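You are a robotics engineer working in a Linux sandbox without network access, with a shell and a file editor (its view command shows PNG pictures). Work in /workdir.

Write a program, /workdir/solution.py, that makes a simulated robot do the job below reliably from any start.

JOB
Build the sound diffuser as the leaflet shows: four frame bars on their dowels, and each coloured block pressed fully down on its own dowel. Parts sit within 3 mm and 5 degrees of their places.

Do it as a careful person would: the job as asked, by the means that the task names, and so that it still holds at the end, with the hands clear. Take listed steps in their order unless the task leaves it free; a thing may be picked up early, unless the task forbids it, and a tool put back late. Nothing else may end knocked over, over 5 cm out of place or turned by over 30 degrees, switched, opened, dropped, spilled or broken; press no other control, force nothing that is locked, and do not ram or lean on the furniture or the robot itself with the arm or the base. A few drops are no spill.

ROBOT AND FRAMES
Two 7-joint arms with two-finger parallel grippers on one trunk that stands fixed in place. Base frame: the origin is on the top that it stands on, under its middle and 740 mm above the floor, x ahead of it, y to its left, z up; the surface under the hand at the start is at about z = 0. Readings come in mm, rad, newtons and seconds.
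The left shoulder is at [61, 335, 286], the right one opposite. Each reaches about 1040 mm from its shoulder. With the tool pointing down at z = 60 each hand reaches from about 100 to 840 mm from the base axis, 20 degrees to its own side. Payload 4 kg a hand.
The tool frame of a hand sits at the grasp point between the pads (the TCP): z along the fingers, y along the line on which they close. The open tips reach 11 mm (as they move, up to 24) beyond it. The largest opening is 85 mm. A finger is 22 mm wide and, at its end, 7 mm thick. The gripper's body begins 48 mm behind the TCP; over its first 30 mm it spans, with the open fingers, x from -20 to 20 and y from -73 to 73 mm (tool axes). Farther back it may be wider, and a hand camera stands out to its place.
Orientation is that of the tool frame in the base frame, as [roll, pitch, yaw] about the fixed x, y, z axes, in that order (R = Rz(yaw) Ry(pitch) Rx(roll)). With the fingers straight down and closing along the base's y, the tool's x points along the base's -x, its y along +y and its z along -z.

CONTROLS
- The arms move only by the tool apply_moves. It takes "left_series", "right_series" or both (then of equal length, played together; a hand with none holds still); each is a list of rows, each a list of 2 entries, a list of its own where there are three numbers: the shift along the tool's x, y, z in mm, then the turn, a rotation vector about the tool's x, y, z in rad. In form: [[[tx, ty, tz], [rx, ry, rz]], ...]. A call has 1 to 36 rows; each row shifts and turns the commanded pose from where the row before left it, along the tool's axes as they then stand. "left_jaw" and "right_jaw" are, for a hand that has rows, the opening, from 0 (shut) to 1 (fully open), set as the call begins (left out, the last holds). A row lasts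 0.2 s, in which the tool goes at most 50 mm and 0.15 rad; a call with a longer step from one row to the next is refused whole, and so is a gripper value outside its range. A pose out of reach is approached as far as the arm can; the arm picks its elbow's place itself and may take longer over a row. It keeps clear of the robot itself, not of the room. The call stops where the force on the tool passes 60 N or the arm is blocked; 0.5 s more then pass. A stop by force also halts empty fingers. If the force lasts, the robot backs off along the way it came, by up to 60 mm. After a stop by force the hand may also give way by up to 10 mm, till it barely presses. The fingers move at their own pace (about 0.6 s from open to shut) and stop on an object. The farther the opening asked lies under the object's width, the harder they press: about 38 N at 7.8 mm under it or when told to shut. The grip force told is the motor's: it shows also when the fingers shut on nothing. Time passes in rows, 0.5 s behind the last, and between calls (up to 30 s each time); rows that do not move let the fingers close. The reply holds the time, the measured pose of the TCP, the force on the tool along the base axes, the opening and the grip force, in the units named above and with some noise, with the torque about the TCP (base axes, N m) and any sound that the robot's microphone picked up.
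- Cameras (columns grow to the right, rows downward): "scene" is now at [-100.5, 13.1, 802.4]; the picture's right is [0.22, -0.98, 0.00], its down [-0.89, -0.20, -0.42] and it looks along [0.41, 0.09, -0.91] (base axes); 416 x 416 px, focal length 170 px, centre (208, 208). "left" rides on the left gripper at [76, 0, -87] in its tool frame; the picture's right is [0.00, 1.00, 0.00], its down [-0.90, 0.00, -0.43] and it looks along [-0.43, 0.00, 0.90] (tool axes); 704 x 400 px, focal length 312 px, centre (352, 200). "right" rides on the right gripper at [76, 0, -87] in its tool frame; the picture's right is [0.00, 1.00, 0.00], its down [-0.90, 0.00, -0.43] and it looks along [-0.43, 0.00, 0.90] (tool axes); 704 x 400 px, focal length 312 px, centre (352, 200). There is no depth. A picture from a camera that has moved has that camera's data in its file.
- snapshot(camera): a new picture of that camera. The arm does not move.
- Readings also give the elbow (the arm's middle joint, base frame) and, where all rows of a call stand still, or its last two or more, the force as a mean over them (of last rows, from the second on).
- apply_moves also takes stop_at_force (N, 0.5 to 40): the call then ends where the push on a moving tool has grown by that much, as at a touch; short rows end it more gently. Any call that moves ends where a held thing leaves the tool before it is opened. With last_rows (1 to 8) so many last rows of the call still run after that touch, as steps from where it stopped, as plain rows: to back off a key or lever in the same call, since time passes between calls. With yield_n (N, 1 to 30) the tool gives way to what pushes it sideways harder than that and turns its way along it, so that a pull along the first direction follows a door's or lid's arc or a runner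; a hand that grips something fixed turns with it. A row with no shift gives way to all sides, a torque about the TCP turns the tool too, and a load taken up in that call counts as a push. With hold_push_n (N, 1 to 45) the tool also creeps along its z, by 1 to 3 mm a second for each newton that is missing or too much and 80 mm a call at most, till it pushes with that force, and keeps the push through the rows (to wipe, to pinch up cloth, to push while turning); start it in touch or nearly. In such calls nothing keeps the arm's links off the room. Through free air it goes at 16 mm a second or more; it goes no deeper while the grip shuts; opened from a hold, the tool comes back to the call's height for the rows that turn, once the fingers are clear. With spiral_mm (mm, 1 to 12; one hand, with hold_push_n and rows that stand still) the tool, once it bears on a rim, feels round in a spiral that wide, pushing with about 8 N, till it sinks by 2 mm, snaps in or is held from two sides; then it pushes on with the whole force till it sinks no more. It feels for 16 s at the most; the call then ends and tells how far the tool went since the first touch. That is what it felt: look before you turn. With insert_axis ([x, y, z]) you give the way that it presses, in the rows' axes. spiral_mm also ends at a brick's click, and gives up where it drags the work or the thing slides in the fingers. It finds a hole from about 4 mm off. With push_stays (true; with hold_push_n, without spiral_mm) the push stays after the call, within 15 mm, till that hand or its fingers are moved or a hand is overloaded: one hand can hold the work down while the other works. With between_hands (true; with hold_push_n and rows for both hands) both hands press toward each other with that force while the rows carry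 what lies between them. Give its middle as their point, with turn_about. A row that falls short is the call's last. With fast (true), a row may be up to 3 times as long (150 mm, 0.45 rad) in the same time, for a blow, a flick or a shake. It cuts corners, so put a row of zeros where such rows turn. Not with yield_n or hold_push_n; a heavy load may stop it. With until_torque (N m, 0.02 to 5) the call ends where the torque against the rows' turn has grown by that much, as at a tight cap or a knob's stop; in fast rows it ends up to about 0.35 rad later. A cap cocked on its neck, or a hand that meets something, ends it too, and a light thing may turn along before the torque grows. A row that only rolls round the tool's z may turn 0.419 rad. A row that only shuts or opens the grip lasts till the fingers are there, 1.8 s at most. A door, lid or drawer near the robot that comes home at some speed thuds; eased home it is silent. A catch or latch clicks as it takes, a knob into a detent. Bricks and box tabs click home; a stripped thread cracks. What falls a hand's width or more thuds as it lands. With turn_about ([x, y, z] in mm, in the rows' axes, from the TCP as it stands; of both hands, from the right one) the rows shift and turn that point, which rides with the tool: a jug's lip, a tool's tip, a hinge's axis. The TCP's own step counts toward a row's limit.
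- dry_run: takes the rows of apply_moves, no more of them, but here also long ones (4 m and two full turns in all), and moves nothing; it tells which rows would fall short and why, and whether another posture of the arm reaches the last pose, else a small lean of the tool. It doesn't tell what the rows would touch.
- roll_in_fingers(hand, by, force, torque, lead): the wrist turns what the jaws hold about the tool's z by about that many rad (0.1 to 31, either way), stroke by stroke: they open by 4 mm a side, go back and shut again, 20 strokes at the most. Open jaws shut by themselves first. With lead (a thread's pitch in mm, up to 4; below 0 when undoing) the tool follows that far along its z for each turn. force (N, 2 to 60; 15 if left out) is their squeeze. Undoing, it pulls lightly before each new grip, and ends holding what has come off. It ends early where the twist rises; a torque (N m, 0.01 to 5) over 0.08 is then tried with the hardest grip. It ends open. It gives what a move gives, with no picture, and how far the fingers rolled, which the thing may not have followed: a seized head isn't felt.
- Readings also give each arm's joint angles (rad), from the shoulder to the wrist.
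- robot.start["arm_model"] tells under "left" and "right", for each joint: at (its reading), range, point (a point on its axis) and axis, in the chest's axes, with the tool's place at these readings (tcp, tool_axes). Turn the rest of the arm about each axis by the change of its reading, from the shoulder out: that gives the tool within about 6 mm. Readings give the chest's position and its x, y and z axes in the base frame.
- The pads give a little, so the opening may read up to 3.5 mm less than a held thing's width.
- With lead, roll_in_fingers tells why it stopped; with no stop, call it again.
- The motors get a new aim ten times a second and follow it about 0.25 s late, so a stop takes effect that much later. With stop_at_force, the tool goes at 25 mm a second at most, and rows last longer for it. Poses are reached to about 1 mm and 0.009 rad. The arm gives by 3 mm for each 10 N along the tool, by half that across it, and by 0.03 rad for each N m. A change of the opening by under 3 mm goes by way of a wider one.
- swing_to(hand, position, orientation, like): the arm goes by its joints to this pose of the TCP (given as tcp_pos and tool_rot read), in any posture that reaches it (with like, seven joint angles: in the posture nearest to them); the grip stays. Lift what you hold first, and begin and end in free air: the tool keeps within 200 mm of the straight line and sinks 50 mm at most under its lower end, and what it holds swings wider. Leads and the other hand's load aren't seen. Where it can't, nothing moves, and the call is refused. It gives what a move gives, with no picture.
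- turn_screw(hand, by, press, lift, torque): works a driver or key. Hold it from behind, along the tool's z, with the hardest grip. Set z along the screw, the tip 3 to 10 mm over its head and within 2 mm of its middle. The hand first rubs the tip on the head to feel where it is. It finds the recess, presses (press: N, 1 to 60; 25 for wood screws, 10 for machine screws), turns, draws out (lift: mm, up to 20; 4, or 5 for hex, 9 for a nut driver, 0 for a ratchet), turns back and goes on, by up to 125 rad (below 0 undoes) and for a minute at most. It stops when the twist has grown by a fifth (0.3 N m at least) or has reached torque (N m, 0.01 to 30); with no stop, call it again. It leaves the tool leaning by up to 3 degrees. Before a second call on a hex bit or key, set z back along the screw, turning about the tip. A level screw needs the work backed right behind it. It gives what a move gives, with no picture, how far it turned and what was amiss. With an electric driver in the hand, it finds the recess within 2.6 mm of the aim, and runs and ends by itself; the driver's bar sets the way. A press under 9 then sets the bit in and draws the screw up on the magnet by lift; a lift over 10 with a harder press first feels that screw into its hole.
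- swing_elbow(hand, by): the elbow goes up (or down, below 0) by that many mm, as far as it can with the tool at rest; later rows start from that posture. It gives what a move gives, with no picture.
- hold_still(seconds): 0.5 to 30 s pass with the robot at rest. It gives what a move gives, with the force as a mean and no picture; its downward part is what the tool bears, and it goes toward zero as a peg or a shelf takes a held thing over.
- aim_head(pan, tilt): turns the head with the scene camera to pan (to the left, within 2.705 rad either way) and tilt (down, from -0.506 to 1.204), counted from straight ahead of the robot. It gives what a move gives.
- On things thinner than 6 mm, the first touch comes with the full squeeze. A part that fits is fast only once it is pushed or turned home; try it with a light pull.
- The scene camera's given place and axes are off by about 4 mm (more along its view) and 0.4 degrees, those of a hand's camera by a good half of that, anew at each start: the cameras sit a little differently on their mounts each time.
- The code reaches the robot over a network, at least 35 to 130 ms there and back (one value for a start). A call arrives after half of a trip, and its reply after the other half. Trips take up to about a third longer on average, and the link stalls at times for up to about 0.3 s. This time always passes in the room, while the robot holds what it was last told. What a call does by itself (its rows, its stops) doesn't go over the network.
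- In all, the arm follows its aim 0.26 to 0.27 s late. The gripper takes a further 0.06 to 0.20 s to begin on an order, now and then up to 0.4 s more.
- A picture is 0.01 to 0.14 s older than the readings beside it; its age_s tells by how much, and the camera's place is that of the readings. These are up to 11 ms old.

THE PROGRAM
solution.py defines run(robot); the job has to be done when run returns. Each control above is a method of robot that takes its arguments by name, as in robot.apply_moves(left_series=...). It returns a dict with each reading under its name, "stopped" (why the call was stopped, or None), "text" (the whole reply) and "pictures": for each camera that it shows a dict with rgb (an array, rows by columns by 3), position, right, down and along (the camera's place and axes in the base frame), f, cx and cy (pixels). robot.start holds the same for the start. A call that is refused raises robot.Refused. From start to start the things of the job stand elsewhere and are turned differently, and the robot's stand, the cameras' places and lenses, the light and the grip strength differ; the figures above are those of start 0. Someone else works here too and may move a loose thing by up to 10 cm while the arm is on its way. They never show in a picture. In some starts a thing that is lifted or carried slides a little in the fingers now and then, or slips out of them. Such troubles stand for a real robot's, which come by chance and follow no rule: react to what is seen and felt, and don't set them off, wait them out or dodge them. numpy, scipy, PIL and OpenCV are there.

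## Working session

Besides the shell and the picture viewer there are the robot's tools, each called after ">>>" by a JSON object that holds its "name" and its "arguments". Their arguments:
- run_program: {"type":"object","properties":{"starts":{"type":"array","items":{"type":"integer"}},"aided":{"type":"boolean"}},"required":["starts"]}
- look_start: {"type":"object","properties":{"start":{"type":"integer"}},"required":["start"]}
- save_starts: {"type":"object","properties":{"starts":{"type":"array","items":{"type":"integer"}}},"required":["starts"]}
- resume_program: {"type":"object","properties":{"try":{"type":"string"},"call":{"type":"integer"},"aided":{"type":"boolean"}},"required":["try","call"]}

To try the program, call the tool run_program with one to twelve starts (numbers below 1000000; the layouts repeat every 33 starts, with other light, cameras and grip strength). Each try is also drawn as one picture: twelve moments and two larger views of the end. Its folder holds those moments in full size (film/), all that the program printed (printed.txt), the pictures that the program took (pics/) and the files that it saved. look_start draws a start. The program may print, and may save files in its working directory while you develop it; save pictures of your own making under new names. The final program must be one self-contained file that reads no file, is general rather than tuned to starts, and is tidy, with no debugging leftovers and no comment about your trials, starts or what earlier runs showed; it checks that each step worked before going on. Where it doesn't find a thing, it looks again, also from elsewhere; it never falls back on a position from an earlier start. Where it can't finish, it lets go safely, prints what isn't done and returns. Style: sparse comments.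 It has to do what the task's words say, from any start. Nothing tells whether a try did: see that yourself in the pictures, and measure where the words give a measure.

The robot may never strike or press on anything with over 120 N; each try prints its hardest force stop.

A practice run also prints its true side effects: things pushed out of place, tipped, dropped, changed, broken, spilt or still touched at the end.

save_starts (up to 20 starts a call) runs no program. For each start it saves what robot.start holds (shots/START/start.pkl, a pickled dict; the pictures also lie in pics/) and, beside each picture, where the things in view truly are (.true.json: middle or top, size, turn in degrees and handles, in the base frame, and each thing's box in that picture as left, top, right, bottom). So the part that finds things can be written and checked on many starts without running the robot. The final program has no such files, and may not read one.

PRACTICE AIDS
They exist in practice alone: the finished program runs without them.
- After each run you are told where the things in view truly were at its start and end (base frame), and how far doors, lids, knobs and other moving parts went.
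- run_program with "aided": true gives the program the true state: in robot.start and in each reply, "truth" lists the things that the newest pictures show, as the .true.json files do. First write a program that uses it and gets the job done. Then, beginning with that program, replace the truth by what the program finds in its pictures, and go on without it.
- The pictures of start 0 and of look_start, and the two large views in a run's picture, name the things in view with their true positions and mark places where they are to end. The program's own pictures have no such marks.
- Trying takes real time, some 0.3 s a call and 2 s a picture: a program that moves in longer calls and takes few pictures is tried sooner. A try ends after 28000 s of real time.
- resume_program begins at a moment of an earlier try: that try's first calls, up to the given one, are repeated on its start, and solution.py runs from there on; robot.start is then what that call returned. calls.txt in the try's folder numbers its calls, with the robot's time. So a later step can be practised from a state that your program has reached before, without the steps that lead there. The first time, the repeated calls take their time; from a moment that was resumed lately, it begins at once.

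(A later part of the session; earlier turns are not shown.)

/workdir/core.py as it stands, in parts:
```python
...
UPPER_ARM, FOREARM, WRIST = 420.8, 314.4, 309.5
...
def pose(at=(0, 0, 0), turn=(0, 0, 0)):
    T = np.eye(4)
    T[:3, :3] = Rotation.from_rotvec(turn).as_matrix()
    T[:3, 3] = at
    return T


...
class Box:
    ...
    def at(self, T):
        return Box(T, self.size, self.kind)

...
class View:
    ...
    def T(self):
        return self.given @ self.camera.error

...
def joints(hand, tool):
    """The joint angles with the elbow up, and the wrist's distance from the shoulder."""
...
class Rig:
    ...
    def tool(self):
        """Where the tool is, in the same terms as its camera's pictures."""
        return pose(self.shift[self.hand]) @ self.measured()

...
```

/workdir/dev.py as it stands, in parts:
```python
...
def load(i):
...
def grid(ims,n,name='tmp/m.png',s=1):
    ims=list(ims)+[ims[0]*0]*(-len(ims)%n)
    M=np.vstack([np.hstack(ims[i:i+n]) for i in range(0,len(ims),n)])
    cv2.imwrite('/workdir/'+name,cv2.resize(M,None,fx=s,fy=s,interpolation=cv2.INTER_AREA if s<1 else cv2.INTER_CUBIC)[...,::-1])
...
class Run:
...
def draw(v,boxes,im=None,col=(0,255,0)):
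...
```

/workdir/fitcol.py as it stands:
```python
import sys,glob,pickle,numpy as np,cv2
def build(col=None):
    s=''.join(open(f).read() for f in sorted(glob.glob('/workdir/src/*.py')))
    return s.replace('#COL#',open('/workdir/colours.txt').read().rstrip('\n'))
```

View /workdir/tmp/m.png

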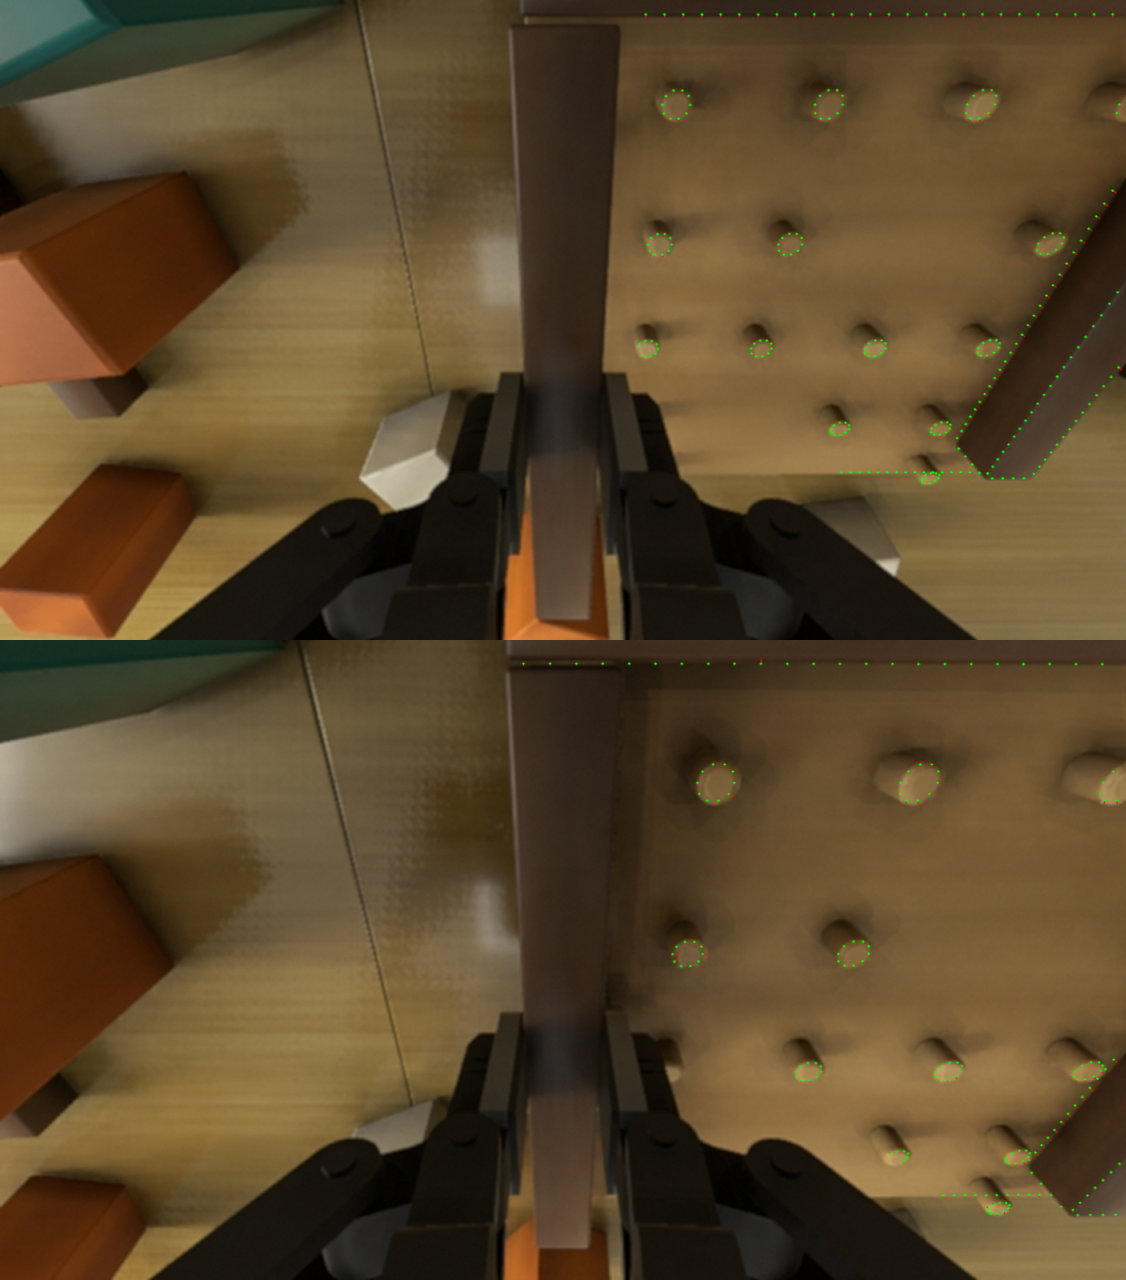

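```bash
cd /workdir && echo == 8; sed -n '/PLAN teal/,$p' runs/014_start8/log.txt | grep -B14 -A400 "slipped out" | grep -vE "  mv.*q3 [-0-9.]+ +$" | cut -c1-200 | head -70
```

```text
== 8
  held [-1.34  0.32  4.73] [ 0.06 -0.17  0.03] 0.63 0.81 0.18 SLIP
  board [ 0.85 -0.13  0.51] -0.02 0.89 451
  off [-0.49  0.06  0.37]
      mv 520.9 r [388.5  96.7 117.2] e [-2.1 -1.  39.1] [ 4. -2. -5.] F [-0.1, 0.9, -0.8] w 36.1 q3 -0.74 stopped in row 1 (right hand): the force on the tool changed by as much as was asked; the comm
  down 52.67  [-0.1, 0.9, -0.8]
  WIGGLE
      mv 527.5 r [388.7  96.7 107.5] e [-0.2  4.8 55.9] [ 13.   1. -12.] F [2.7, 4.7, 14.3] w 0.3 q3 -0.73 stopped in row 1 (right hand): the force on the tool changed by as much as was asked; the com
  down 59.71  [2.7, 4.7, 14.3]
      mv 529.4 r [386.   95.1 181.2] e [-1.2 -0.9 -8.9] [-1.  2. -7.] F [-0.6, 1.2, 0.4] w 0.3 q3 -0.73 stopped in row 1 (right hand): the held thing left the tool; the commanded pose is now the measu
SETBACK the teal part slipped out
    pic 83
    pic 84
    pic 85
update board [331.23 107.96] -90.68 0.86 1596
refound [] {'teal': 1}
    pic 86
    pic 87
    pic 88
    pic 89
update board [331.16 108.05] -90.66 0.82 2997
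refound [] {'teal': 1}
    pic 90
    pic 91
    pic 92
    pic 93
update board [330.9  107.86] -90.67 0.78 4600
refound [] {'teal': 1}
PLAN teal left [ 113. -144.   42.] 11 [387.  89.  62.] 0.0 (2.02, -0.0) (1.56, -0.0) [ 0.    0.   36.21] 16.0
    pic 94
  part [-1.26 -0.81  0.  ] 2.03 1.0
    pic 95
  part [0.51 0.4  0.  ] 0.03 0.99
    pic 96
  held [ 0.07 -0.34  2.36] [-0.01 -0.06  0.08] 1.0 1.0 0.04 
  board [ 0.29 -0.68  0.85] -0.14 0.91 469
    pic 97
  held [-0.14  0.26 -1.38] [-0.21 -0.01 -0.03] 0.99 0.99 0.13 
  board [0.35 0.18 0.75] -0.12 0.92 436
  off [ 3.5  -8.55 13.42]
      mv 602.7 l [387.1  87.5 114. ] e [ 3.6 -6.9 54.8] [-26.  -6.   0.] F [0.4, -1.8, -0.7] w 36.1 q3 -2.36 stopped in row 1 (left hand): the force on the tool changed by as much as was asked; the co
  down 67.82  [0.4, -1.8, -0.7]
    pic 98
  held [ 1.6  -0.25 -5.9 ] [ 0.18 -5.38  0.03] 0.23 0.68 5.41 SLIP
  board [-0.05 -0.17  0.86] 0.02 0.91 424
  off [  5.08 -15.04   9.66]
      mv 608.8 l [386.9  96.2 108.1] e [  4.3 -12.   58.8] [-49.  -5.  -0.] F [0.4, -1.2, 0.8] w 36.1 q3 -2.39 stopped in row 1 (left hand): the force on the tool changed by as much as was asked; the 
  down 72.27  [0.4, -1.2, 0.8]
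SETBACK the teal part did not go onto its dowel
    pic 99
    pic 100
    pic 101
update board [330.15 107.58] -90.86 0.91 1308
refound [] {'teal': 1}
    pic 102
    pic 103
    pic 104
    pic 105
update board [329.92 107.56] -90.83 0.86 2490
refound [] {'teal': 1}
PLAN teal left [236. 138. 390.] 11 [386.  88.  62.] 0.1 (-0.01, 0.3) (-1.58, 0.09) [ 4.99 -0.36 32.17] 0
    pic 106
  held [-41.34   0.22   0.42] [  0.   -37.32   0.13] 0.59 0.75 37.34 SLIP
  board [0.4  0.16 0.33] -0.12 0.9 535
    pic 107
  held [13.23 -0.11  0.05] [-0.04  6.19 -0.02] 0.63 0.83 6.17 SLIP
  board [ 0.36 -0.65  0.02] 0.12 0.8 314
  off [ 0.12 -0.86  2.05]
      mv 654.7 l [385.4  64.6 109.6] e [ 0.8 -0.8 51.7] [-0. -3. -3.] F [0.0, -2.6, 2.0] w 36.1 q3 -0.3 stopped in row 1 (left hand): the force on the tool changed by as much as was asked; the command
  down 64.65  [0.0, -2.6, 2.0]
    pic 108
```

```bash
cd /workdir && echo == 9; grep -vE "  mv.*q3 [-0-9.]+ +$" runs/014_start9/log.txt | grep -B26 -m1 "SETBACK" | cut -c1-150; grep -vE "  mv.*q3 [-0-9.]+ +$" runs/014_start9/log.txt | grep -B3 -A14 "held up" | cut -c1-200
```

```text
== 9
    pic 17
  held [-0.1   0.02 -0.05] [-0.   -0.01 -0.01] 0.97 0.99 0.09 
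  board [0.38 0.5  0.12] -0.1 0.79 174
  off [ 0.73 -0.97 -0.1 ]
      mv 104.0 r [241.2 185.2  54.2] e [-0.3  0.3  7.3] [1. 2. 1.] F [-0.3, -0.1, 1.1] w 18.1 q3 -0.62 stopped in row 1 (right hand): the force on the
  down 9.8  [-0.3, -0.1, 1.1]
  WIGGLE
  down 9.6  [-2.5, -4.0, 13.8]
  WIGGLE
  down 8.09  [-1.7, -0.3, 7.4]
  press 7.99  [-0.4, -0.4, 10.6] [0.04, 0.09, 0.06]
  press 7.99  [-1.1, 0.8, 11.3] [-0.01, 0.05, 0.01]
  press 7.99  [-1.3, 1.3, 12.8] [-0.06, 0.05, 0.01]
    pic 18
  held [-0.57 -0.05 -1.37] [ 0.03 -0.02 -0.14] 0.93 0.98 0.21 
  board [ 0.3  -0.1   0.06] 0.11 0.82 173
  off [ 0.5   0.3  -1.28]
      mv 126.9 r [240.5 185.2  53.8] e [-0.3  0.5  5.8] [-3.  4. -2.] F [-0.2, -0.4, 0.1] w 18.1 q3 -0.6 stopped in row 1 (right hand): the force on t
  down 9.42  [-0.2, -0.4, 0.1]
  WIGGLE
  down 9.09  [-0.7, -2.0, 8.8]
  WIGGLE
  down 8.49  [0.6, 1.8, 6.7]
  press 8.49  [-0.4, -0.7, 10.6] [0.01, 0.01, 0.02]
  press 8.49  [-0.4, -0.7, 10.6] [0.01, 0.01, 0.02]
  press 8.49  [-0.4, -3.0, 15.9] [-0.06, 0.03, -0.03]
SETBACK the bar part did not go onto its dowel
    pic 26
  part [-0.56  0.55  0.  ] 0.11 0.99
      mv 195.6 r [241.2 184.3 175.2] e [  75.4 -216.9   98.5] [  116.  -122. -1632.] F [-0.8, -0.2, 0.8] w 0.1 q3 -0.45 stopped in row 7 (right hand): the held thing left the tool; the commanded pose 
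SETBACK the arm was held up on its way
    pic 27
    pic 28
    pic 29
update board [324.53 189.96] -90.16 0.94 619
refound [('bar', array([319., -62.,   9.]), array([0., 0., 1.]), 0.88)] {'bar': 1}
PLAN bar right [319. -62.   9.] 2 [240. 181.  29.] 1.3 (2.83, -0.15) (-1.57, -0.15) [ 0.6 -0.  23.7] 16.0
    pic 30
  part [0.12 0.16 0.  ] 0.1 0.98
    pic 31
  part [-0.55  0.35  0.  ] 0.16 0.98
    pic 32
  held [-0.68  0.47  0.43] [-0.07  0.    0.02] 0.96 0.98 0.02 
  board [-0.07  0.26  0.74] -0.02 0.9 299
    pic 33
```

```bash
cd /workdir && grep -B22 -m1 "slipped out" runs/014_start8/log.txt | cut -c1-135; grep "^PLAN teal" runs/014_start8/log.txt | head -2;  sed -n '/pic 17/,/pic 18/p' runs/014_start9/log.txt | cut -c1-120; cat > t7.py <<'E'
from dev import *
R=Run('014_start8')
ims=[]
for i in (81,82,84,97):
    v=R[i];ims.append(draw(v,v.load))
R=Run('014_start9')
for i in (17,18):
    v=R[i];ims.append(draw(v,v.load+v.built))
grid(ims,2)
E
python t7.py
```

```text
      mv 509.6 r [ 191.1 -114.4   79.5] e [-3.2 -0.8 -0.7] [ 2.  1. -3.] F [0.7, -0.3, 0.2] w 36.1 q3 -0.87  
      mv 511.4 r [ 191.1 -114.4  221.5] e [-3.6 -0.7 -0.1] [ 2.  2. -3.] F [0.2, -0.4, -0.8] w 36.1 q3 -1.28  
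      mv 515.3 r [386.8  89.6 221.5] e [-1.3 -0.9 -0.4] [-2. -1. -3.] F [0.7, -0.3, -0.6] w 36.1 q3 -0.85  
    pic 81
  held [ 9.43  0.42 -2.44] [ 0.2  10.23  0.09] 0.55 0.65 10.28 SLIP
  board [-0.55 -0.01  0.65] -0.1 0.93 422
      mv 516.6 r [386.4  93.4 177.3] e [-1.4 -0.7  0.2] [ 4. -3. -5.] F [0.5, 0.7, -1.0] w 36.1 q3 -0.76  
    pic 82
  held [-1.34  0.32  4.73] [ 0.06 -0.17  0.03] 0.63 0.81 0.18 SLIP
  board [ 0.85 -0.13  0.51] -0.02 0.89 451
      mv 517.6 r [387.9  96.7 173.5] e [-2.6 -0.8 -1.2] [ 4. -2. -5.] F [-0.4, 0.0, -0.6] w 36.1 q3 -0.75  
      mv 518.4 r [388.6  96.7 170.1] e [-1.3 -0.9 -1.1] [ 4. -2. -5.] F [0.1, -0.2, -0.6] w 36.1 q3 -0.75  
      mv 519.3 r [388.4  96.7 167.3] e [-2.2 -0.7 -0.3] [ 4. -2. -5.] F [0.5, 0.3, -0.1] w 36.1 q3 -0.75  
  off [-0.49  0.06  0.37]
      mv 520.9 r [388.5  96.7 117.2] e [-2.1 -1.  39.1] [ 4. -2. -5.] F [-0.1, 0.9, -0.8] w 36.1 q3 -0.74 stopped in row 1 (right hand)
  down 52.67  [-0.1, 0.9, -0.8]
  WIGGLE
      mv 526.3 r [388.4  96.7 151.4] e [-1.2  1.7  4. ] [ 3. -0. -6.] F [0.1, 2.6, 6.7] w 36.1 q3 -0.73  
      mv 527.5 r [388.7  96.7 107.5] e [-0.2  4.8 55.9] [ 13.   1. -12.] F [2.7, 4.7, 14.3] w 0.3 q3 -0.73 stopped in row 1 (right hand
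  down 59.71  [2.7, 4.7, 14.3]
      mv 528.3 r [388.4  96.7 173.2] e [-1.1  0.3 -7.3] [ 6. -0. -8.] F [1.2, 0.2, 2.2] w 0.3 q3 -0.73  
      mv 529.4 r [386.   95.1 181.2] e [-1.2 -0.9 -8.9] [-1.  2. -7.] F [-0.6, 1.2, 0.4] w 0.3 q3 -0.73 stopped in row 1 (right hand): 
SETBACK the teal part slipped out
PLAN teal right [350. 251.  42.] 13 [313. 164.  62.] 0.2 (-1.46, 0.15) (3.13, 0.15) [-4.18  0.   36.65] 16.0
PLAN teal right [ 186. -113.   42.] 11 [387.  88.  62.] 0.2 (-1.32, -0.15) (-1.58, -0.15) [ 4.18  0.   36.65] 16.0
    pic 17
  held [-0.1   0.02 -0.05] [-0.   -0.01 -0.01] 0.97 0.99 0.09 
  board [0.38 0.5  0.12] -0.1 0.79 174
      mv 100.3 r [242.  184.   70.5] e [-1.5  1.2  0.4] [1. 2. 1.] F [0.0, 0.9, 0.1] w 18.1 q3 -0.62  
      mv 101.1 r [242.  184.2  66.9] e [-0.8  0.4  0.6] [3. 2. 1.] F [0.0, 0.6, -0.6] w 18.1 q3 -0.62  
      mv 102.0 r [241.7 184.5  64. ] e [-0.6  0.1  0.6] [1. 2. 1.] F [0.7, 0.5, 0.2] w 18.1 q3 -0.62  
  off [ 0.73 -0.97 -0.1 ]
      mv 102.8 r [241.5 184.8  64. ] e [-0.6 -0.1  0.6] [1. 2. 1.] F [0.3, -0.1, -0.5] w 18.1 q3 -0.62  
      mv 104.0 r [241.2 185.2  54.2] e [-0.3  0.3  7.3] [1. 2. 1.] F [-0.3, -0.1, 1.1] w 18.1 q3 -0.62 stopped in row 1 
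  down 9.8  [-0.3, -0.1, 1.1]
  WIGGLE
      mv 109.5 r [241.4 184.9  56.6] e [-0.6  1.3  4.7] [ 1.  0. -3.] F [-2.0, 0.0, 8.7] w 18.1 q3 -0.61  
      mv 110.3 r [241.2 185.2  54.2] e [-0.3  1.1  7.1] [ 1.  0. -1.] F [-2.5, -4.0, 13.8] w 18.1 q3 -0.61  
  down 9.6  [-2.5, -4.0, 13.8]
  WIGGLE
      mv 115.7 r [241.2 185.2  49.3] e [ 0.9  2.5 10.4] [ 3.  2. -1.] F [-0.6, -2.5, 16.9] w 18.1 q3 -0.61  
      mv 116.5 r [241.2 185.2  54.2] e [1.  2.5 5.6] [ 3.  4. -1.] F [-1.7, -0.3, 7.4] w 18.1 q3 -0.61  
  down 8.09  [-1.7, -0.3, 7.4]
      mv 117.3 r [241.2 185.2  52.8] e [1.  2.5 6.9] [ 3.  2. -2.] F [-0.4, -0.4, 10.6] w 18.1 q3 -0.61  
  press 7.99  [-0.4, -0.4, 10.6] [0.04, 0.09, 0.06]
      mv 118.2 r [241.2 185.2  52.7] e [1.  2.5 7. ] [ 3.  2. -2.] F [-1.1, 0.8, 11.3] w 18.1 q3 -0.61  
  press 7.99  [-1.1, 0.8, 11.3] [-0.01, 0.05, 0.01]
      mv 119.0 r [241.2 185.2  50.7] e [1.  2.5 9. ] [ 3.  4. -2.] F [-1.3, 1.3, 12.8] w 18.1 q3 -0.61  
  press 7.99  [-1.3, 1.3, 12.8] [-0.06, 0.05, 0.01]
      mv 120.2 r [241.2 185.2  59.2] e [ 0.7 -0.1  0.4] [-2.  6. -3.] F [0.1, 0.4, 0.7] w 18.1 q3 -0.61  
      mv 121.2 r [241.2 185.2  72. ] e [0.2 0.9 0.5] [-2.  4. -4.] F [0.8, 0.4, -0.6] w 18.1 q3 -0.61  
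      mv 122.1 r [240.4 185.1  80. ] e [0.2 0.6 0.7] [-2.  4. -2.] F [0.8, -0.5, -1.0] w 18.1 q3 -0.61  
    pic 18
```

View /workdir/tmp/m.png

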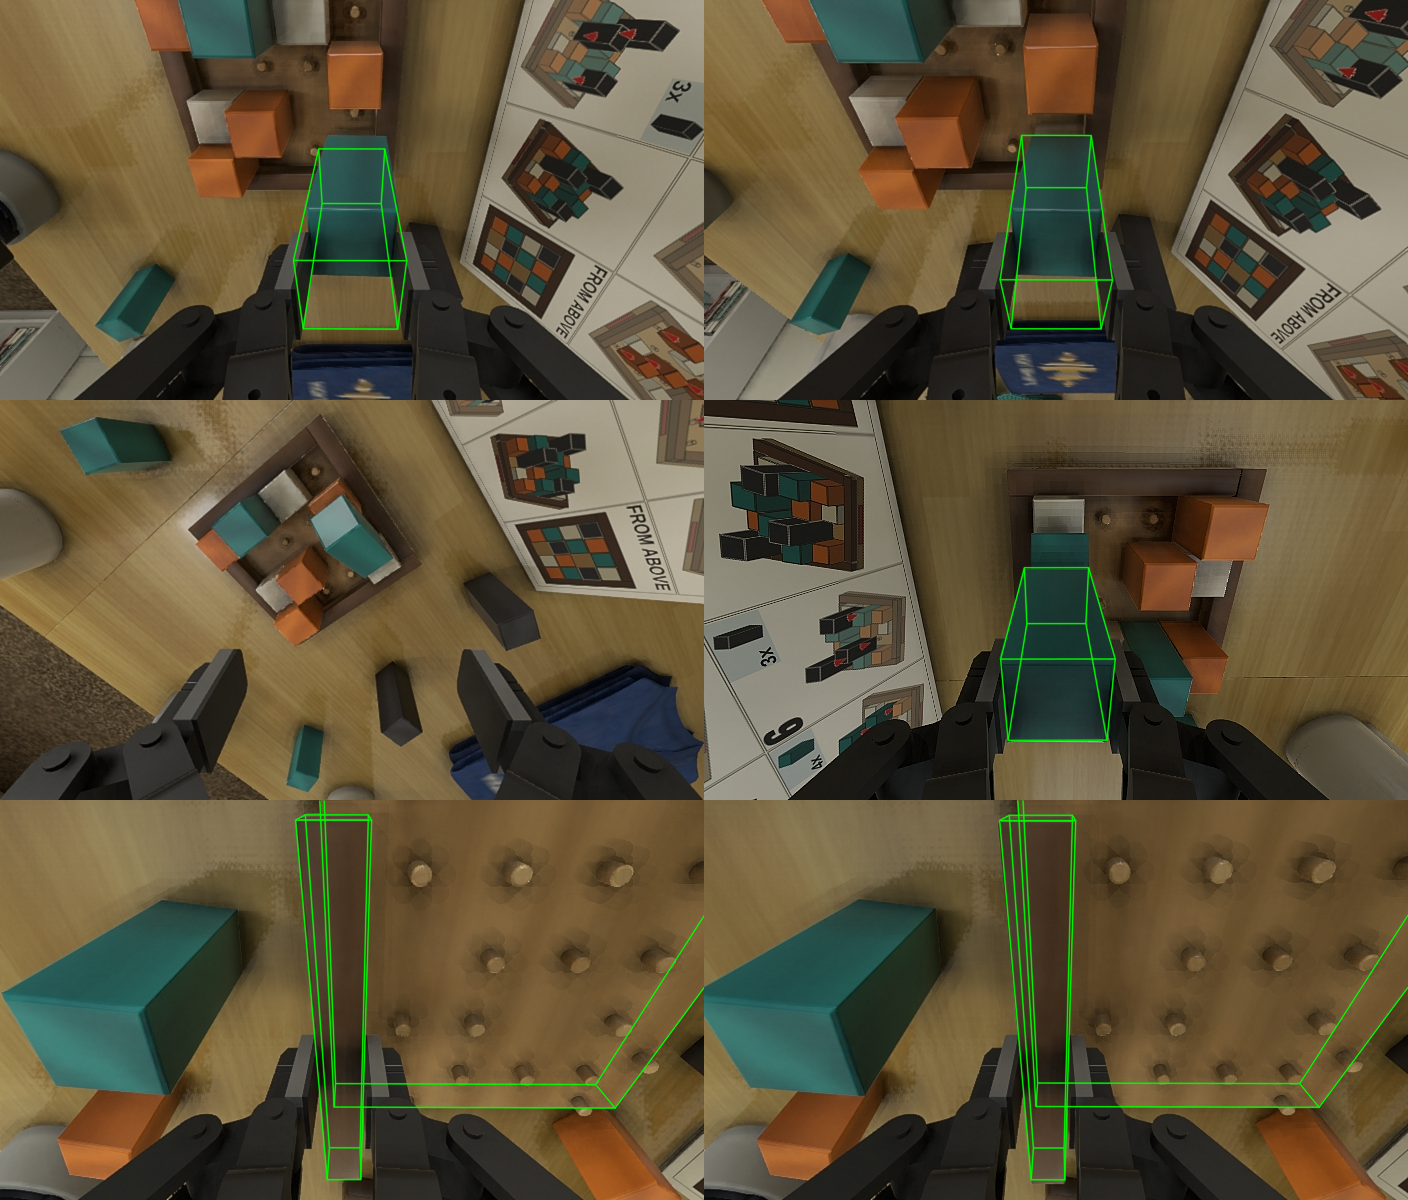

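```bash
cd /workdir && grep -E "calibrated|found|^PLAN|RESID|SETBACK|WIGGLE|update|gone" runs/014_start9/log.txt | cut -c1-150; sed -n '/pic 14/,/pic 17/p' runs/014_start9/log.txt | cut -c1-120;  sed -n '/pic 21/,/pic 25/p' runs/014_start9/log.txt | grep -v " mv"| cut -c1-120
```

```text
calibrated [324.68 190.9 ] -90.0 0.99 0.97 [ 0.25  1.33 -0.89]
calibrated [324.92 189.75] -89.98 0.99 0.98 [ 4.8  -0.91  5.23]
found 18 [(0.56, 'white'), (0.65, 'white'), (0.76, 'bar')]
PLAN bar right [ 338. -138.    9.] 2 [241. 181.  29.] 1.2 (3.0, -0.15) (-1.57, -0.15) [ 0.6 -0.  23.7] 16.0
  WIGGLE
  WIGGLE
  WIGGLE
  WIGGLE
SETBACK the bar part did not go onto its dowel
update board [324.71 190.26] -89.92 0.96 500
refound [] {}
PLAN bar right [240. 186. 269.] 3 [334. 106.  29.] 1.0 (2.68, 0.0) (-0.0, -0.15) [-1.34  0.44 21.97] 0
  RESID right bar [-0.54  0.12  1.24] -0.09 [0.6, 0.1, 1.8]
PLAN bar right [316. -62.   9.] 2 [241. 181.  29.] 1.2 (2.84, -0.15) (-1.57, -0.15) [ 0.6  0.  23.7] 16.0
SETBACK the arm was held up on its way
update board [324.53 189.96] -90.16 0.94 619
refound [('bar', array([319., -62.,   9.]), array([0., 0., 1.]), 0.88)] {'bar': 1}
PLAN bar right [319. -62.   9.] 2 [240. 181.  29.] 1.3 (2.83, -0.15) (-1.57, -0.15) [ 0.6 -0.  23.7] 16.0
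  WIGGLE
  WIGGLE
  RESID right bar [-0.78  0.4   0.99] -0.22 [-0.1, -1.4, 2.5]
PLAN bar left [336. 535.   9.] 0 [409. 198.  29.] 1.6 (-3.04, -0.15) (1.57, -0.15) [ 0.6  0.  23.7] 16.0
  RESID left bar [-0.45 -0.26 -0.01] 0.2 [1.9, 1.5, -0.9]
PLAN bar left [334. 453.   9.] 1 [316. 275.  29.] 3.0 (3.09, -0.15) (3.14, -0.15) [-37.96   0.    29.53] 16.0
  RESID left bar [-0.81  0.18 -0.88] -0.21 [0.1, 0.9, 0.3]
PLAN white left [ 148. -109.   18.] 5 [343. 247.  37.] 0.5 (2.19, -0.15) (1.56, -0.15) [ 1.05  0.   19.88] 16.0
  RESID left white [-0.58 -0.03  0.14] -0.07 [-1.4, 1.9, -4.0]
PLAN white left [211. 505.  18.] 6 [269. 171.  38.] 1.0 (-3.11, -0.3) (3.13, -0.3) [ 2.07 -0.   20.4 ] 16.0
  RESID left white [-0.43 -0.15 -0.11] 0.55 [1.0, -0.8, -3.0]
PLAN white right [269. 367.  18.] 4 [381. 134.  38.] 3.5 (-2.43, 0.3) (3.14, 0.3) [-3.25  0.   28.22] 16.0
  RESID right white [-0.57 -0.17  0.69] 0.25 [-0.7, -0.7, 3.0]
PLAN orange right [426.  55.  30.] 7 [381. 206.  50.] 0.0 (-0.63, -0.0) (-3.14, -0.0) [ 0.    0.   23.71] 16.0
  RESID right orange [-0.34 -0.46 -0.39] 0.13 [-1.6, 1.8, 1.3]
PLAN orange right [101. 100.  30.] 8 [306. 170.  50.] 0.0 (-0.31, -0.0) (3.14, -0.0) [ 0.    0.   23.71] 16.0
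  WIGGLE
  WIGGLE
SETBACK the orange part did not go onto its dowel
update board [325.3  189.05] -90.15 0.84 1474
refound [] {}
PLAN orange right [304. 168. 285.] 8 [307. 170.  50.] 1.7 (2.56, -0.0) (0.0, 0.51) [4.09 0.01 4.73] 0
  WIGGLE
  WIGGLE
  WIGGLE
  WIGGLE
SETBACK the orange part did not go onto its dowel
update board [318.49 190.39] -90.18 0.93 1294
refound [] {}
    pic 14
  part [-0.72 -0.25  0.  ] 0.39 0.95
      mv 85.8 r [ 339.9 -138.2   77.5] e [ 1.   1.  -0.2] [2. 2. 2.] F [0.1, 0.4, 0.1] w 34.3 q3 -0.33  
    pic 15
  part [-0.59 -0.05  0.  ] 0.01 0.98
      mv 86.8 r [ 339.3 -138.2   68.5] e [0.8 1.  0.4] [ 2. -0.  3.] F [0.1, -0.5, -0.4] w 34.3 q3 -0.32  
      mv 88.8 r [ 338.5 -139.5   31.7] e [ 0.9 -0.3 -0.4] [ 2. -0.  3.] F [0.4, -0.1, 0.3] w 34.3 q3 -0.28  
      mv 90.7 r [ 338.5 -139.5   31.7] e [ 1.1 -0.3  0. ] [ 2. -0.  3.] F [-0.3, 0.3, 0.1] w 18.1 q3 -0.28  
      mv 92.5 r [ 338.5 -139.5  174.2] e [-0.4  1.9  2.2] [ 2. -0.  3.] F [0.7, 0.1, -0.5] w 18.1 q3 -0.36  
      mv 97.9 r [240.6 183.6 174.2] e [-1.2  0.3  1.3] [ 3.  2. -2.] F [0.6, -0.1, 1.5] w 18.1 q3 -0.68  
    pic 16
  held [-0.75  0.47 -0.04] [-0.07  0.02 -0.08] 0.98 0.96 0.07 
  board [-0.31 -0.19  0.31] -0.1 0.88 248
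      mv 99.3 r [240.  185.2  80.3] e [-1.7  1.5  1.2] [3. 2. 3.] F [0.5, 0.2, 0.1] w 18.1 q3 -0.62  
    pic 17
    pic 21
update board [324.71 190.26] -89.92 0.96 500
refound [] {}
PLAN bar right [240. 186. 269.] 3 [334. 106.  29.] 1.0 (2.68, 0.0) (-0.0, -0.15) [-1.34  0.44 21.97] 0
    pic 22
  held [ 0.25 -0.43  0.6 ] [-0.05 -0.01  0.27] 0.93 0.97 1.08 
  board [0.4  0.09 0.21] -0.2 0.88 246
    pic 23
  held [0.09 0.1  0.37] [-0.05  0.02 -0.09] 0.94 0.95 1.21 
  board [-0.64  0.65 -0.05] 0.0 0.85 163
  off [ 1.11 -0.58  1.22]
  down 2.53  [0.7, 0.5, -1.9]
  press -2.18  [-0.5, -3.1, 5.7] [-0.02, 0.11, -0.02]
    pic 24
  held [-0.18  0.27 -1.62] [ 0.23 -0.01 -0.09] 0.92 1.0 0.14 
  board [0.33 0.08 0.3 ] -0.05 0.82 127
  RESID right bar [-0.54  0.12  1.24] -0.09 [0.6, 0.1, 1.8]
PLAN bar right [316. -62.   9.] 2 [241. 181.  29.] 1.2 (2.84, -0.15) (-1.57, -0.15) [ 0.6  0.  23.7] 16.0
    pic 25
```

```bash
cd /workdir && sed -n '/PLAN orange right \[101/,/SETBACK/p' runs/014_start9/log.txt | cut -c1-112 | head -50; cat > t8.py <<'E'
import glob,re,numpy as np,sys
D={}
for f in glob.glob('runs/%s*/log.txt'%sys.argv[1]):
    for l in open(f):
        m=re.match(r'  RESID (\w+) (\w+) \[(.*?)\] (\S+)',l)
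        if m:D.setdefault(m[2],[]).append([*map(float,m[3].split()),float(m[4])]);D.setdefault(m[1],[]).append(D[m[2]][-1])
np.set_printoptions(precision=2,suppress=True)
for k,v in D.items():print(k,len(v),np.mean(v,0),np.std(v,0))
E
python t8.py '01[34]'
```

```text
PLAN orange right [101. 100.  30.] 8 [306. 170.  50.] 0.0 (-0.31, -0.0) (3.14, -0.0) [ 0.    0.   23.71] 16.0
      mv 470.4 r [101.4 100.4 164.7] e [-0.  -1.6 -2.2] [ 3. -3.  2.] F [0.2, 0.2, 0.0] w 51.9 q3 -1.15  
    pic 66
  part [0.6  0.68 0.  ] 0.21 0.97
      mv 472.3 r [102.  101.1  98.7] e [-0.1 -0.4 -0.1] [ 1. -2.  6.] F [0.2, 0.4, 0.1] w 51.9 q3 -1.04  
    pic 67
  part [ 0.63 -0.04  0.  ] 0.0 0.96
      mv 473.5 r [102.6 101.   89.7] e [-0.2 -0.7  0.3] [-0. -2.  8.] F [-0.3, 0.8, -0.6] w 51.9 q3 -1.03  
      mv 475.5 r [103.  101.4  53.7] e [ 0.1 -1.6 -0.2] [-0. -2.  6.] F [-0.1, 0.2, -0.3] w 51.9 q3 -0.98  
      mv 477.4 r [103.  101.4  53.7] e [ 0.2 -1.5  0.1] [ 1. -2.  6.] F [0.0, 0.5, 0.1] w 36.2 q3 -0.98  
      mv 479.3 r [103.  101.4 195.8] e [ 0.1 -1.  -0.4] [-0. -2.  6.] F [-0.7, 0.4, -0.3] w 36.2 q3 -1.19  
      mv 485.8 r [305.7 169.6 195.8] e [ 0.6  0.6 -1.5] [ 2. -3.  6.] F [0.3, -0.2, -0.2] w 36.2 q3 -0.45  
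    pic 68
  held [-16.85   0.01 -10.02] [ -0.   -28.39  -0.01] 0.49 0.83 28.38 SLIP
  board [-0.52  0.49  0.4 ] 0.03 0.87 538
      mv 487.5 r [299.6 170.2 119.5] e [ 1.  -1.1 -1.5] [4. 3. 5.] F [-0.8, -0.6, -0.3] w 36.2 q3 -0.16  
    pic 69
  held [ 4.72  0.01 -8.14] [-0.07  1.    0.12] 0.7 0.94 1.16 SLIP
  board [0.07 0.41 0.2 ] -0.05 0.96 520
      mv 488.6 r [300.3 170.2 106. ] e [ 2.1 -0.3 -0.7] [-1. -6.  2.] F [-0.4, -1.2, -0.6] w 36.2 q3 -0.15  
      mv 489.4 r [297.5 170.6 102.4] e [ 0.5 -0.1 -1.6] [-1. -6.  4.] F [0.0, -0.5, 0.2] w 36.2 q3 -0.15  
      mv 490.2 r [298.3 170.5  98.9] e [ 1.2 -0.8 -0.5] [-1.  3.  3.] F [-1.0, -0.6, -1.3] w 36.2 q3 -0.15  
      mv 491.1 r [298.5 170.7  95.7] e [-0.1 -1.3 -0.3] [-1.  1.  4.] F [0.2, -0.9, -0.2] w 36.2 q3 -0.15  
  off [-1.48 -0.92  0.59]
      mv 492.2 r [298.9 170.9  70.6] e [-1.  -0.8 24.5] [-1.  3.  3.] F [-0.6, -1.3, 0.5] w 36.2 q3 -0.15 stoppe
  down 38.28  [-0.6, -1.3, 0.5]
  WIGGLE
      mv 497.6 r [298.5 170.7  90.2] e [0.4 0.6 4.5] [ 1. -2.  3.] F [-0.8, -0.2, 6.7] w 36.2 q3 -0.14  
      mv 498.8 r [298.9 170.9  60.6] e [ 0.   0.6 33.7] [ 1. -4.  1.] F [-0.3, 0.3, -0.5] w 36.2 q3 -0.14 stoppe
  down 37.52  [-0.3, 0.3, -0.5]
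  WIGGLE
      mv 504.2 r [298.4 170.7  89.4] e [-0.   0.4  4.6] [ 5. -1.  3.] F [-0.8, -0.8, 6.1] w 36.2 q3 -0.13  
      mv 505.3 r [298.9 170.9  60.6] e [-1.   0.3 32.7] [ 1. -0.  1.] F [0.1, 0.5, 0.2] w 36.2 q3 -0.13 stopped 
  down 36.5  [0.1, 0.5, 0.2]
      mv 506.1 r [298.4 170.6 102. ] e [0.4 0.4 0. ] [ 1. -2.  1.] F [-0.7, 0.1, 0.1] w 36.2 q3 -0.14  
      mv 507.0 r [300.3 170.2 110. ] e [ 1.2 -0.3  0. ] [ 0. -0.  0.] F [0.2, -0.1, -0.4] w 36.2 q3 -0.14  
    pic 70
  held [ 0.95  0.01 -4.59] [-0.08 -1.69  0.08] 0.55 0.94 1.65 SLIP
  board [-0.14  0.03  0.52] 0.08 0.97 530
      mv 508.1 r [300.7 170.3 101.6] e [-0.2 -0.5 -0.7] [ 1. -3.  5.] F [0.1, -0.2, -0.1] w 36.2 q3 -0.11  
      mv 508.9 r [300.2 170.8  98. ] e [ 0.7 -1.  -0.5] [ 1. -3.  5.] F [0.1, 0.6, -1.2] w 36.2 q3 -0.11  
      mv 509.7 r [299.8 171.   93.9] e [0.7 0.3 0.2] [ 1. -3.  5.] F [0.0, 0.1, -0.8] w 36.2 q3 -0.11  
      mv 510.5 r [299.6 170.7  90.6] e [ 1.2 -0.4  1.1] [ 1. -3.  5.] F [-1.0, -0.5, 1.2] w 36.2 q3 -0.1  
  off [ 0.76 -0.02  1.41]
      mv 511.7 r [299.4 170.7  65.3] e [ 1.  -0.5 26.3] [ 3. -6.  3.] F [-2.3, -0.3, 0.8] w 36.2 q3 -0.1 stopped
  down 39.33  [-2.3, -0.3, 0.8]
      mv 512.5 r [299.6 170.7  97.6] e [ 1.2 -0.5  0.1] [-1.  2.  2.] F [0.6, -0.1, 0.4] w 36.2 q3 -0.11  
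SETBACK the orange part did not go onto its dowel
bar 34 [-0.22  0.31  0.09 -0.03] [0.65 0.47 1.01 0.2 ]
right 60 [-0.51  0.12  0.18 -0.06] [0.46 0.39 0.68 0.26]
left 70 [-0.32  0.02  0.23  0.04] [0.53 0.45 0.72 0.23]
white 24 [-0.4   0.11  0.19 -0.07] [0.41 0.34 0.65 0.27]
orange 29 [-0.31 -0.09  0.1  -0.02] [0.37 0.29 0.45 0.27]
teal 25 [-0.56 -0.03  0.27  0.03] [0.32 0.4  0.52 0.28]
black 18 [-0.73 -0.07  0.55  0.11] [0.5  0.43 0.43 0.21]
```

```bash
cd /workdir && cat > t7.py <<'E'
from dev import *
R=Run('014_start9')
ims=[]
for i in (68,69,70):
    v=R[i];h=R[i+1].held
    ims.append(draw(v,[h.at(v.tool@h.T)],draw(v,v.load,col=(255,0,0)))[:,152:552])
R=Run('014_start8')
for i in (105,106,107):
    v=R[i];h=R[i+1].held
    ims.append(draw(v,[h.at(v.tool@h.T)],draw(v,v.load,col=(255,0,0)))[:,152:552])
grid(ims,3)
E
python t7.py; grep -h "SLIP" runs/01[34]*/log.txt | cut -c1-100
```

```text
  held [-0.33 -0.09  4.59] [ 0.07 -0.06 -0.09] 0.71 0.92 0.2 SLIP
  held [-0.68  0.41 -0.27] [-0.11 -2.02  0.13] 0.79 0.99 1.98 SLIP
  held [-1.57  0.02  1.95] [ 0.07  0.88 -0.13] 0.64 0.83 0.86 SLIP
  held [-1.08  0.11 -0.14] [-0.01 -0.9   0.01] 0.67 0.87 0.89 SLIP
  held [-1.45  0.1   0.16] [-0.02 -2.89  0.08] 0.74 1.0 2.9 SLIP
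  held [ 9.43  0.42 -2.44] [ 0.2  10.23  0.09] 0.55 0.65 10.28 SLIP
  held [-1.34  0.32  4.73] [ 0.06 -0.17  0.03] 0.63 0.81 0.18 SLIP
  held [ 1.6  -0.25 -5.9 ] [ 0.18 -5.38  0.03] 0.23 0.68 5.41 SLIP
  held [-41.34   0.22   0.42] [  0.   -37.32   0.13] 0.59 0.75 37.34 SLIP
  held [13.23 -0.11  0.05] [-0.04  6.19 -0.02] 0.63 0.83 6.17 SLIP
  held [0.78 0.06 7.7 ] [-0.36 -6.    0.09] 0.38 0.95 6.02 SLIP
  held [-16.85   0.01 -10.02] [ -0.   -28.39  -0.01] 0.49 0.83 28.38 SLIP
  held [ 4.72  0.01 -8.14] [-0.07  1.    0.12] 0.7 0.94 1.16 SLIP
  held [ 0.95  0.01 -4.59] [-0.08 -1.69  0.08] 0.55 0.94 1.65 SLIP
  held [-9.22 -0.03  2.07] [ 0.1  -3.31 -0.09] 0.57 0.84 3.36 SLIP
  held [ -9.37   0.37 -10.14] [  0.08 -30.55   0.09] 0.2 0.51 30.55 SLIP
```

View /workdir/tmp/m.png

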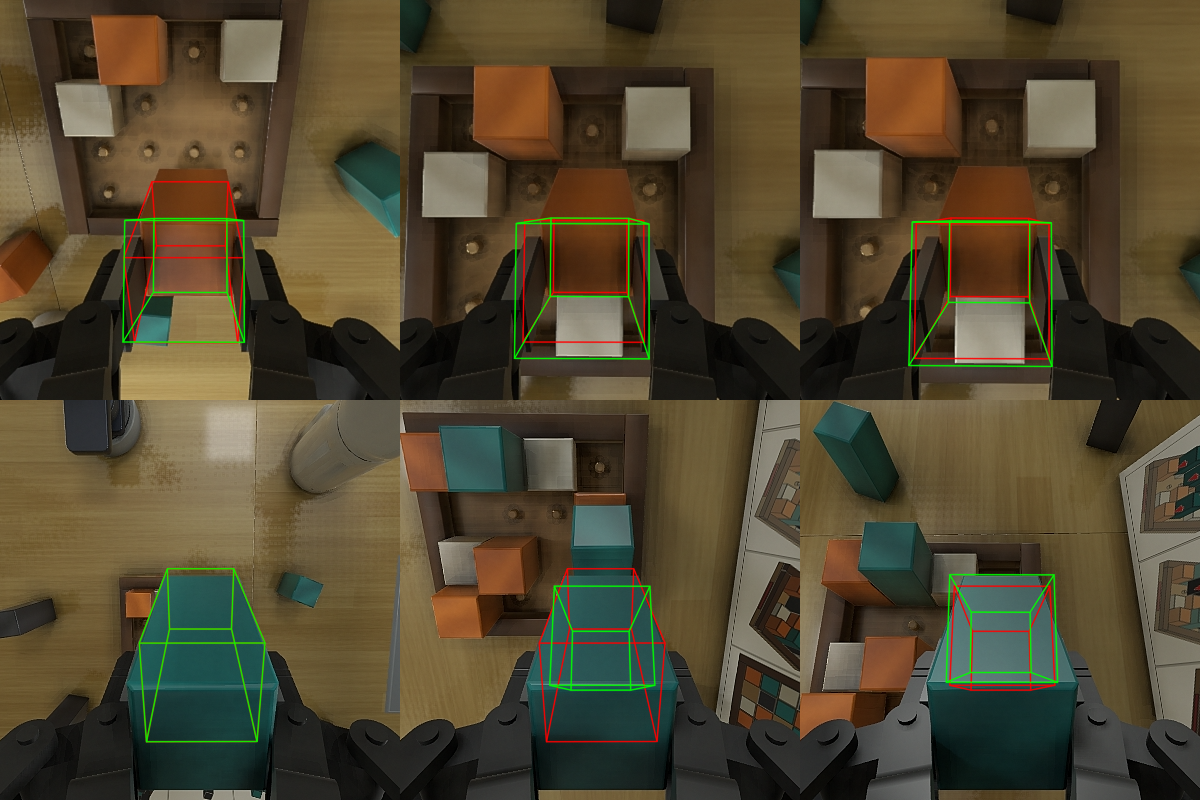

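```bash
cd /workdir && for r in 2 5 8 6; do grep -E "gone|refound" runs/014_start$r/log.txt | head -2 | cut -c1-150; done; grep -B14 -m1 "held up" runs/014_start6/log.txt | grep PLAN;  sed -n '/held up/,$p' runs/014_start6/log.txt | grep -E "PLAN|WIGG|board \[" | head -8 | cut -c1-150; grep -B3 "held up" runs/014_start9/log.txt | cut -c1-330; for r in runs/01[34]*; do grep -o "q3 [-0-9.]*" $r/log.txt | awk '{a=$2<0?-$2:$2; if(a>m)m=a; if(a>1)n++} END{printf "%s/%d ", m,n}'; done; cat > t7.py <<'E'
from dev import *
R=Run('014_start6')
ims=[draw(R[i],R[i].loose) for i in (41,42)]
grid(ims,2)
E
python t7.py
```

```text
gone bar [297.53 360.24   9.  ] 0.0
refound [('bar', array([314., 303.,   9.]), array([0., 0., 1.]), 0.92)] {'bar': 1}
gone bar [ 267.55 -174.63    9.  ] 0.0
refound [('bar', array([ 175., -171.,    9.]), array([0., 0., 1.]), 0.93)] {'bar': 1}
gone bar [372.39 435.74   9.  ] 0.0
refound [('bar', array([451., 446.,   9.]), array([0., 0., 1.]), 0.96)] {'bar': 1}
refound [('white', array([176.,  69.,  18.]), array([0., 0., 1.]), 0.83)] {'white': 1}
PLAN white right [147.  64.  18.] 6 [269. 172.  38.] 0.6 (-0.59, -0.0) (3.14, -0.0) [ 0.    0.   19.21] 16.0
update board [325.25 191.22] -90.04 0.94 860
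PLAN white right [176.  69.  18.] 6 [269. 173.  37.] 0.2 (-0.74, -0.0) (3.14, -0.0) [ 0.    0.   19.21] 16.0
  board [0.69 0.1  0.32] 0.03 0.98 389
  board [-0.48  0.17  0.73] 0.17 0.96 321
  board [-0.04 -0.6   0.56] -0.26 0.96 251
PLAN white right [158. 322.  18.] 4 [381. 135.  38.] 5.6 (3.1, -0.3) (1.57, -0.3) [ 3.25  0.   28.22] 16.0
  board [-0.46  0.39  0.33] -0.02 0.89 467
  board [-0.35 -0.06  0.65] -0.04 0.9 431
      mv 191.9 r [316.8 -64.6  32.6] e [ 0.8  0.8 -0.1] [-3.  3.  6.] F [0.0, -0.6, 0.0] w 18.0 q3 -0.3  
      mv 193.7 r [316.8 -64.6 175.2] e [0.6 1.1 0.4] [-1.  2.  5.] F [-1.0, 0.2, 0.3] w 18.0 q3 -0.41  
      mv 195.6 r [241.2 184.3 175.2] e [  75.4 -216.9   98.5] [  116.  -122. -1632.] F [-0.8, -0.2, 0.8] w 0.1 q3 -0.45 stopped in row 7 (right hand): the held thing left the tool; the commanded pose is now the measured one {'heard': 'thud', 'stopped in row 7 (right hand)': 'the held thing left the tool; the commanded pose is no
SETBACK the arm was held up on its way
1.68/77 1.25/4 1.43/62 1.26/35 1.4/7 1.32/21 1.38/7 2.45/70 1.64/53 
```

View /workdir/tmp/m.png

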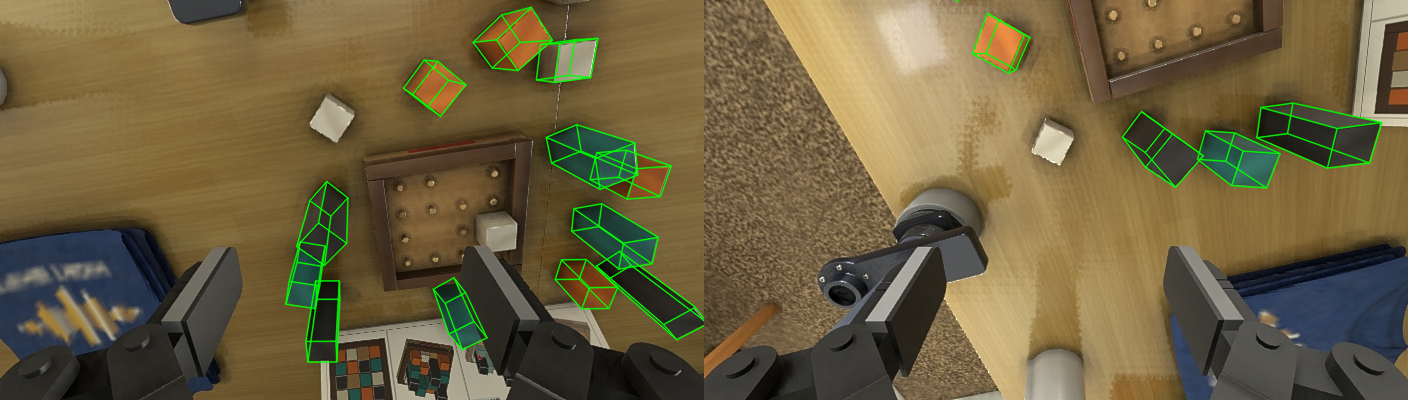

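```bash
cd /workdir && cat > t7.py <<'E'
from dev import *
for d in sorted(glob.glob('runs/01[34]*')):
    D=pickle.load(open(d+'/views.pkl','rb'));X=[]
    for v in D['views']:
        r,h=v['reading'],v['hand'];T=pose(r[h+'_tcp_pos']);T[:3,:3]=Rotation.from_euler('xyz',r[h+'_tool_rot']).as_matrix()
        q=joints(h,T)[0];X.append((r[h+'_elbow'][2]-(286+UPPER_ARM*math.cos(q[1])),r[h+'_elbow'][2],*r[h+'_joint angles'][:3],q[0]))
    X=np.array(X);print(d[5:],X[X[:,0].argmin()],X[:,1].min(),np.percentile(X[:,0],10).round())
print({j:[np.round(x,2).tolist() for x in D['model'][j]['range']] for j in ('left',)})
E
python t7.py
```

```text
013_start0 [-89.53 594.7    0.04   0.76  -1.31   0.92] 460.7 -56.0
013_start1 [-50.65 528.3    0.78   0.96  -0.95   1.11] 497.9 -34.0
013_start12 [-97.24 463.3    0.87   1.16  -1.12   1.35] 463.3 -59.0
014_start2 [-99.18 477.9    0.84   1.11  -1.13   1.35] 436.1 -56.0
014_start5 [-62.74 590.3    0.44   0.77  -1.1    1.03] 506.2 -34.0
014_start6 [-93.83 550.8    0.15   0.91  -1.2    0.83] 469.2 -32.0
014_start7 [-60.37 590.4    0.43   0.78  -1.09   1.01] 584.8 -26.0
014_start8 [-114.11  587.4    -1.48   -0.76   -1.37    0.69] 394.2 -67.0
014_start9 [-88.58 413.2    0.53   1.27  -1.14   0.88] 413.2 -59.0
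{'left': [[-3.05, 3.05], [-2.2, 2.2], [-3.05, 3.05], [0.03, 2.53], [-3.05, 3.05], [-2.04, 2.04], [-3.05, 3.05]]}
```

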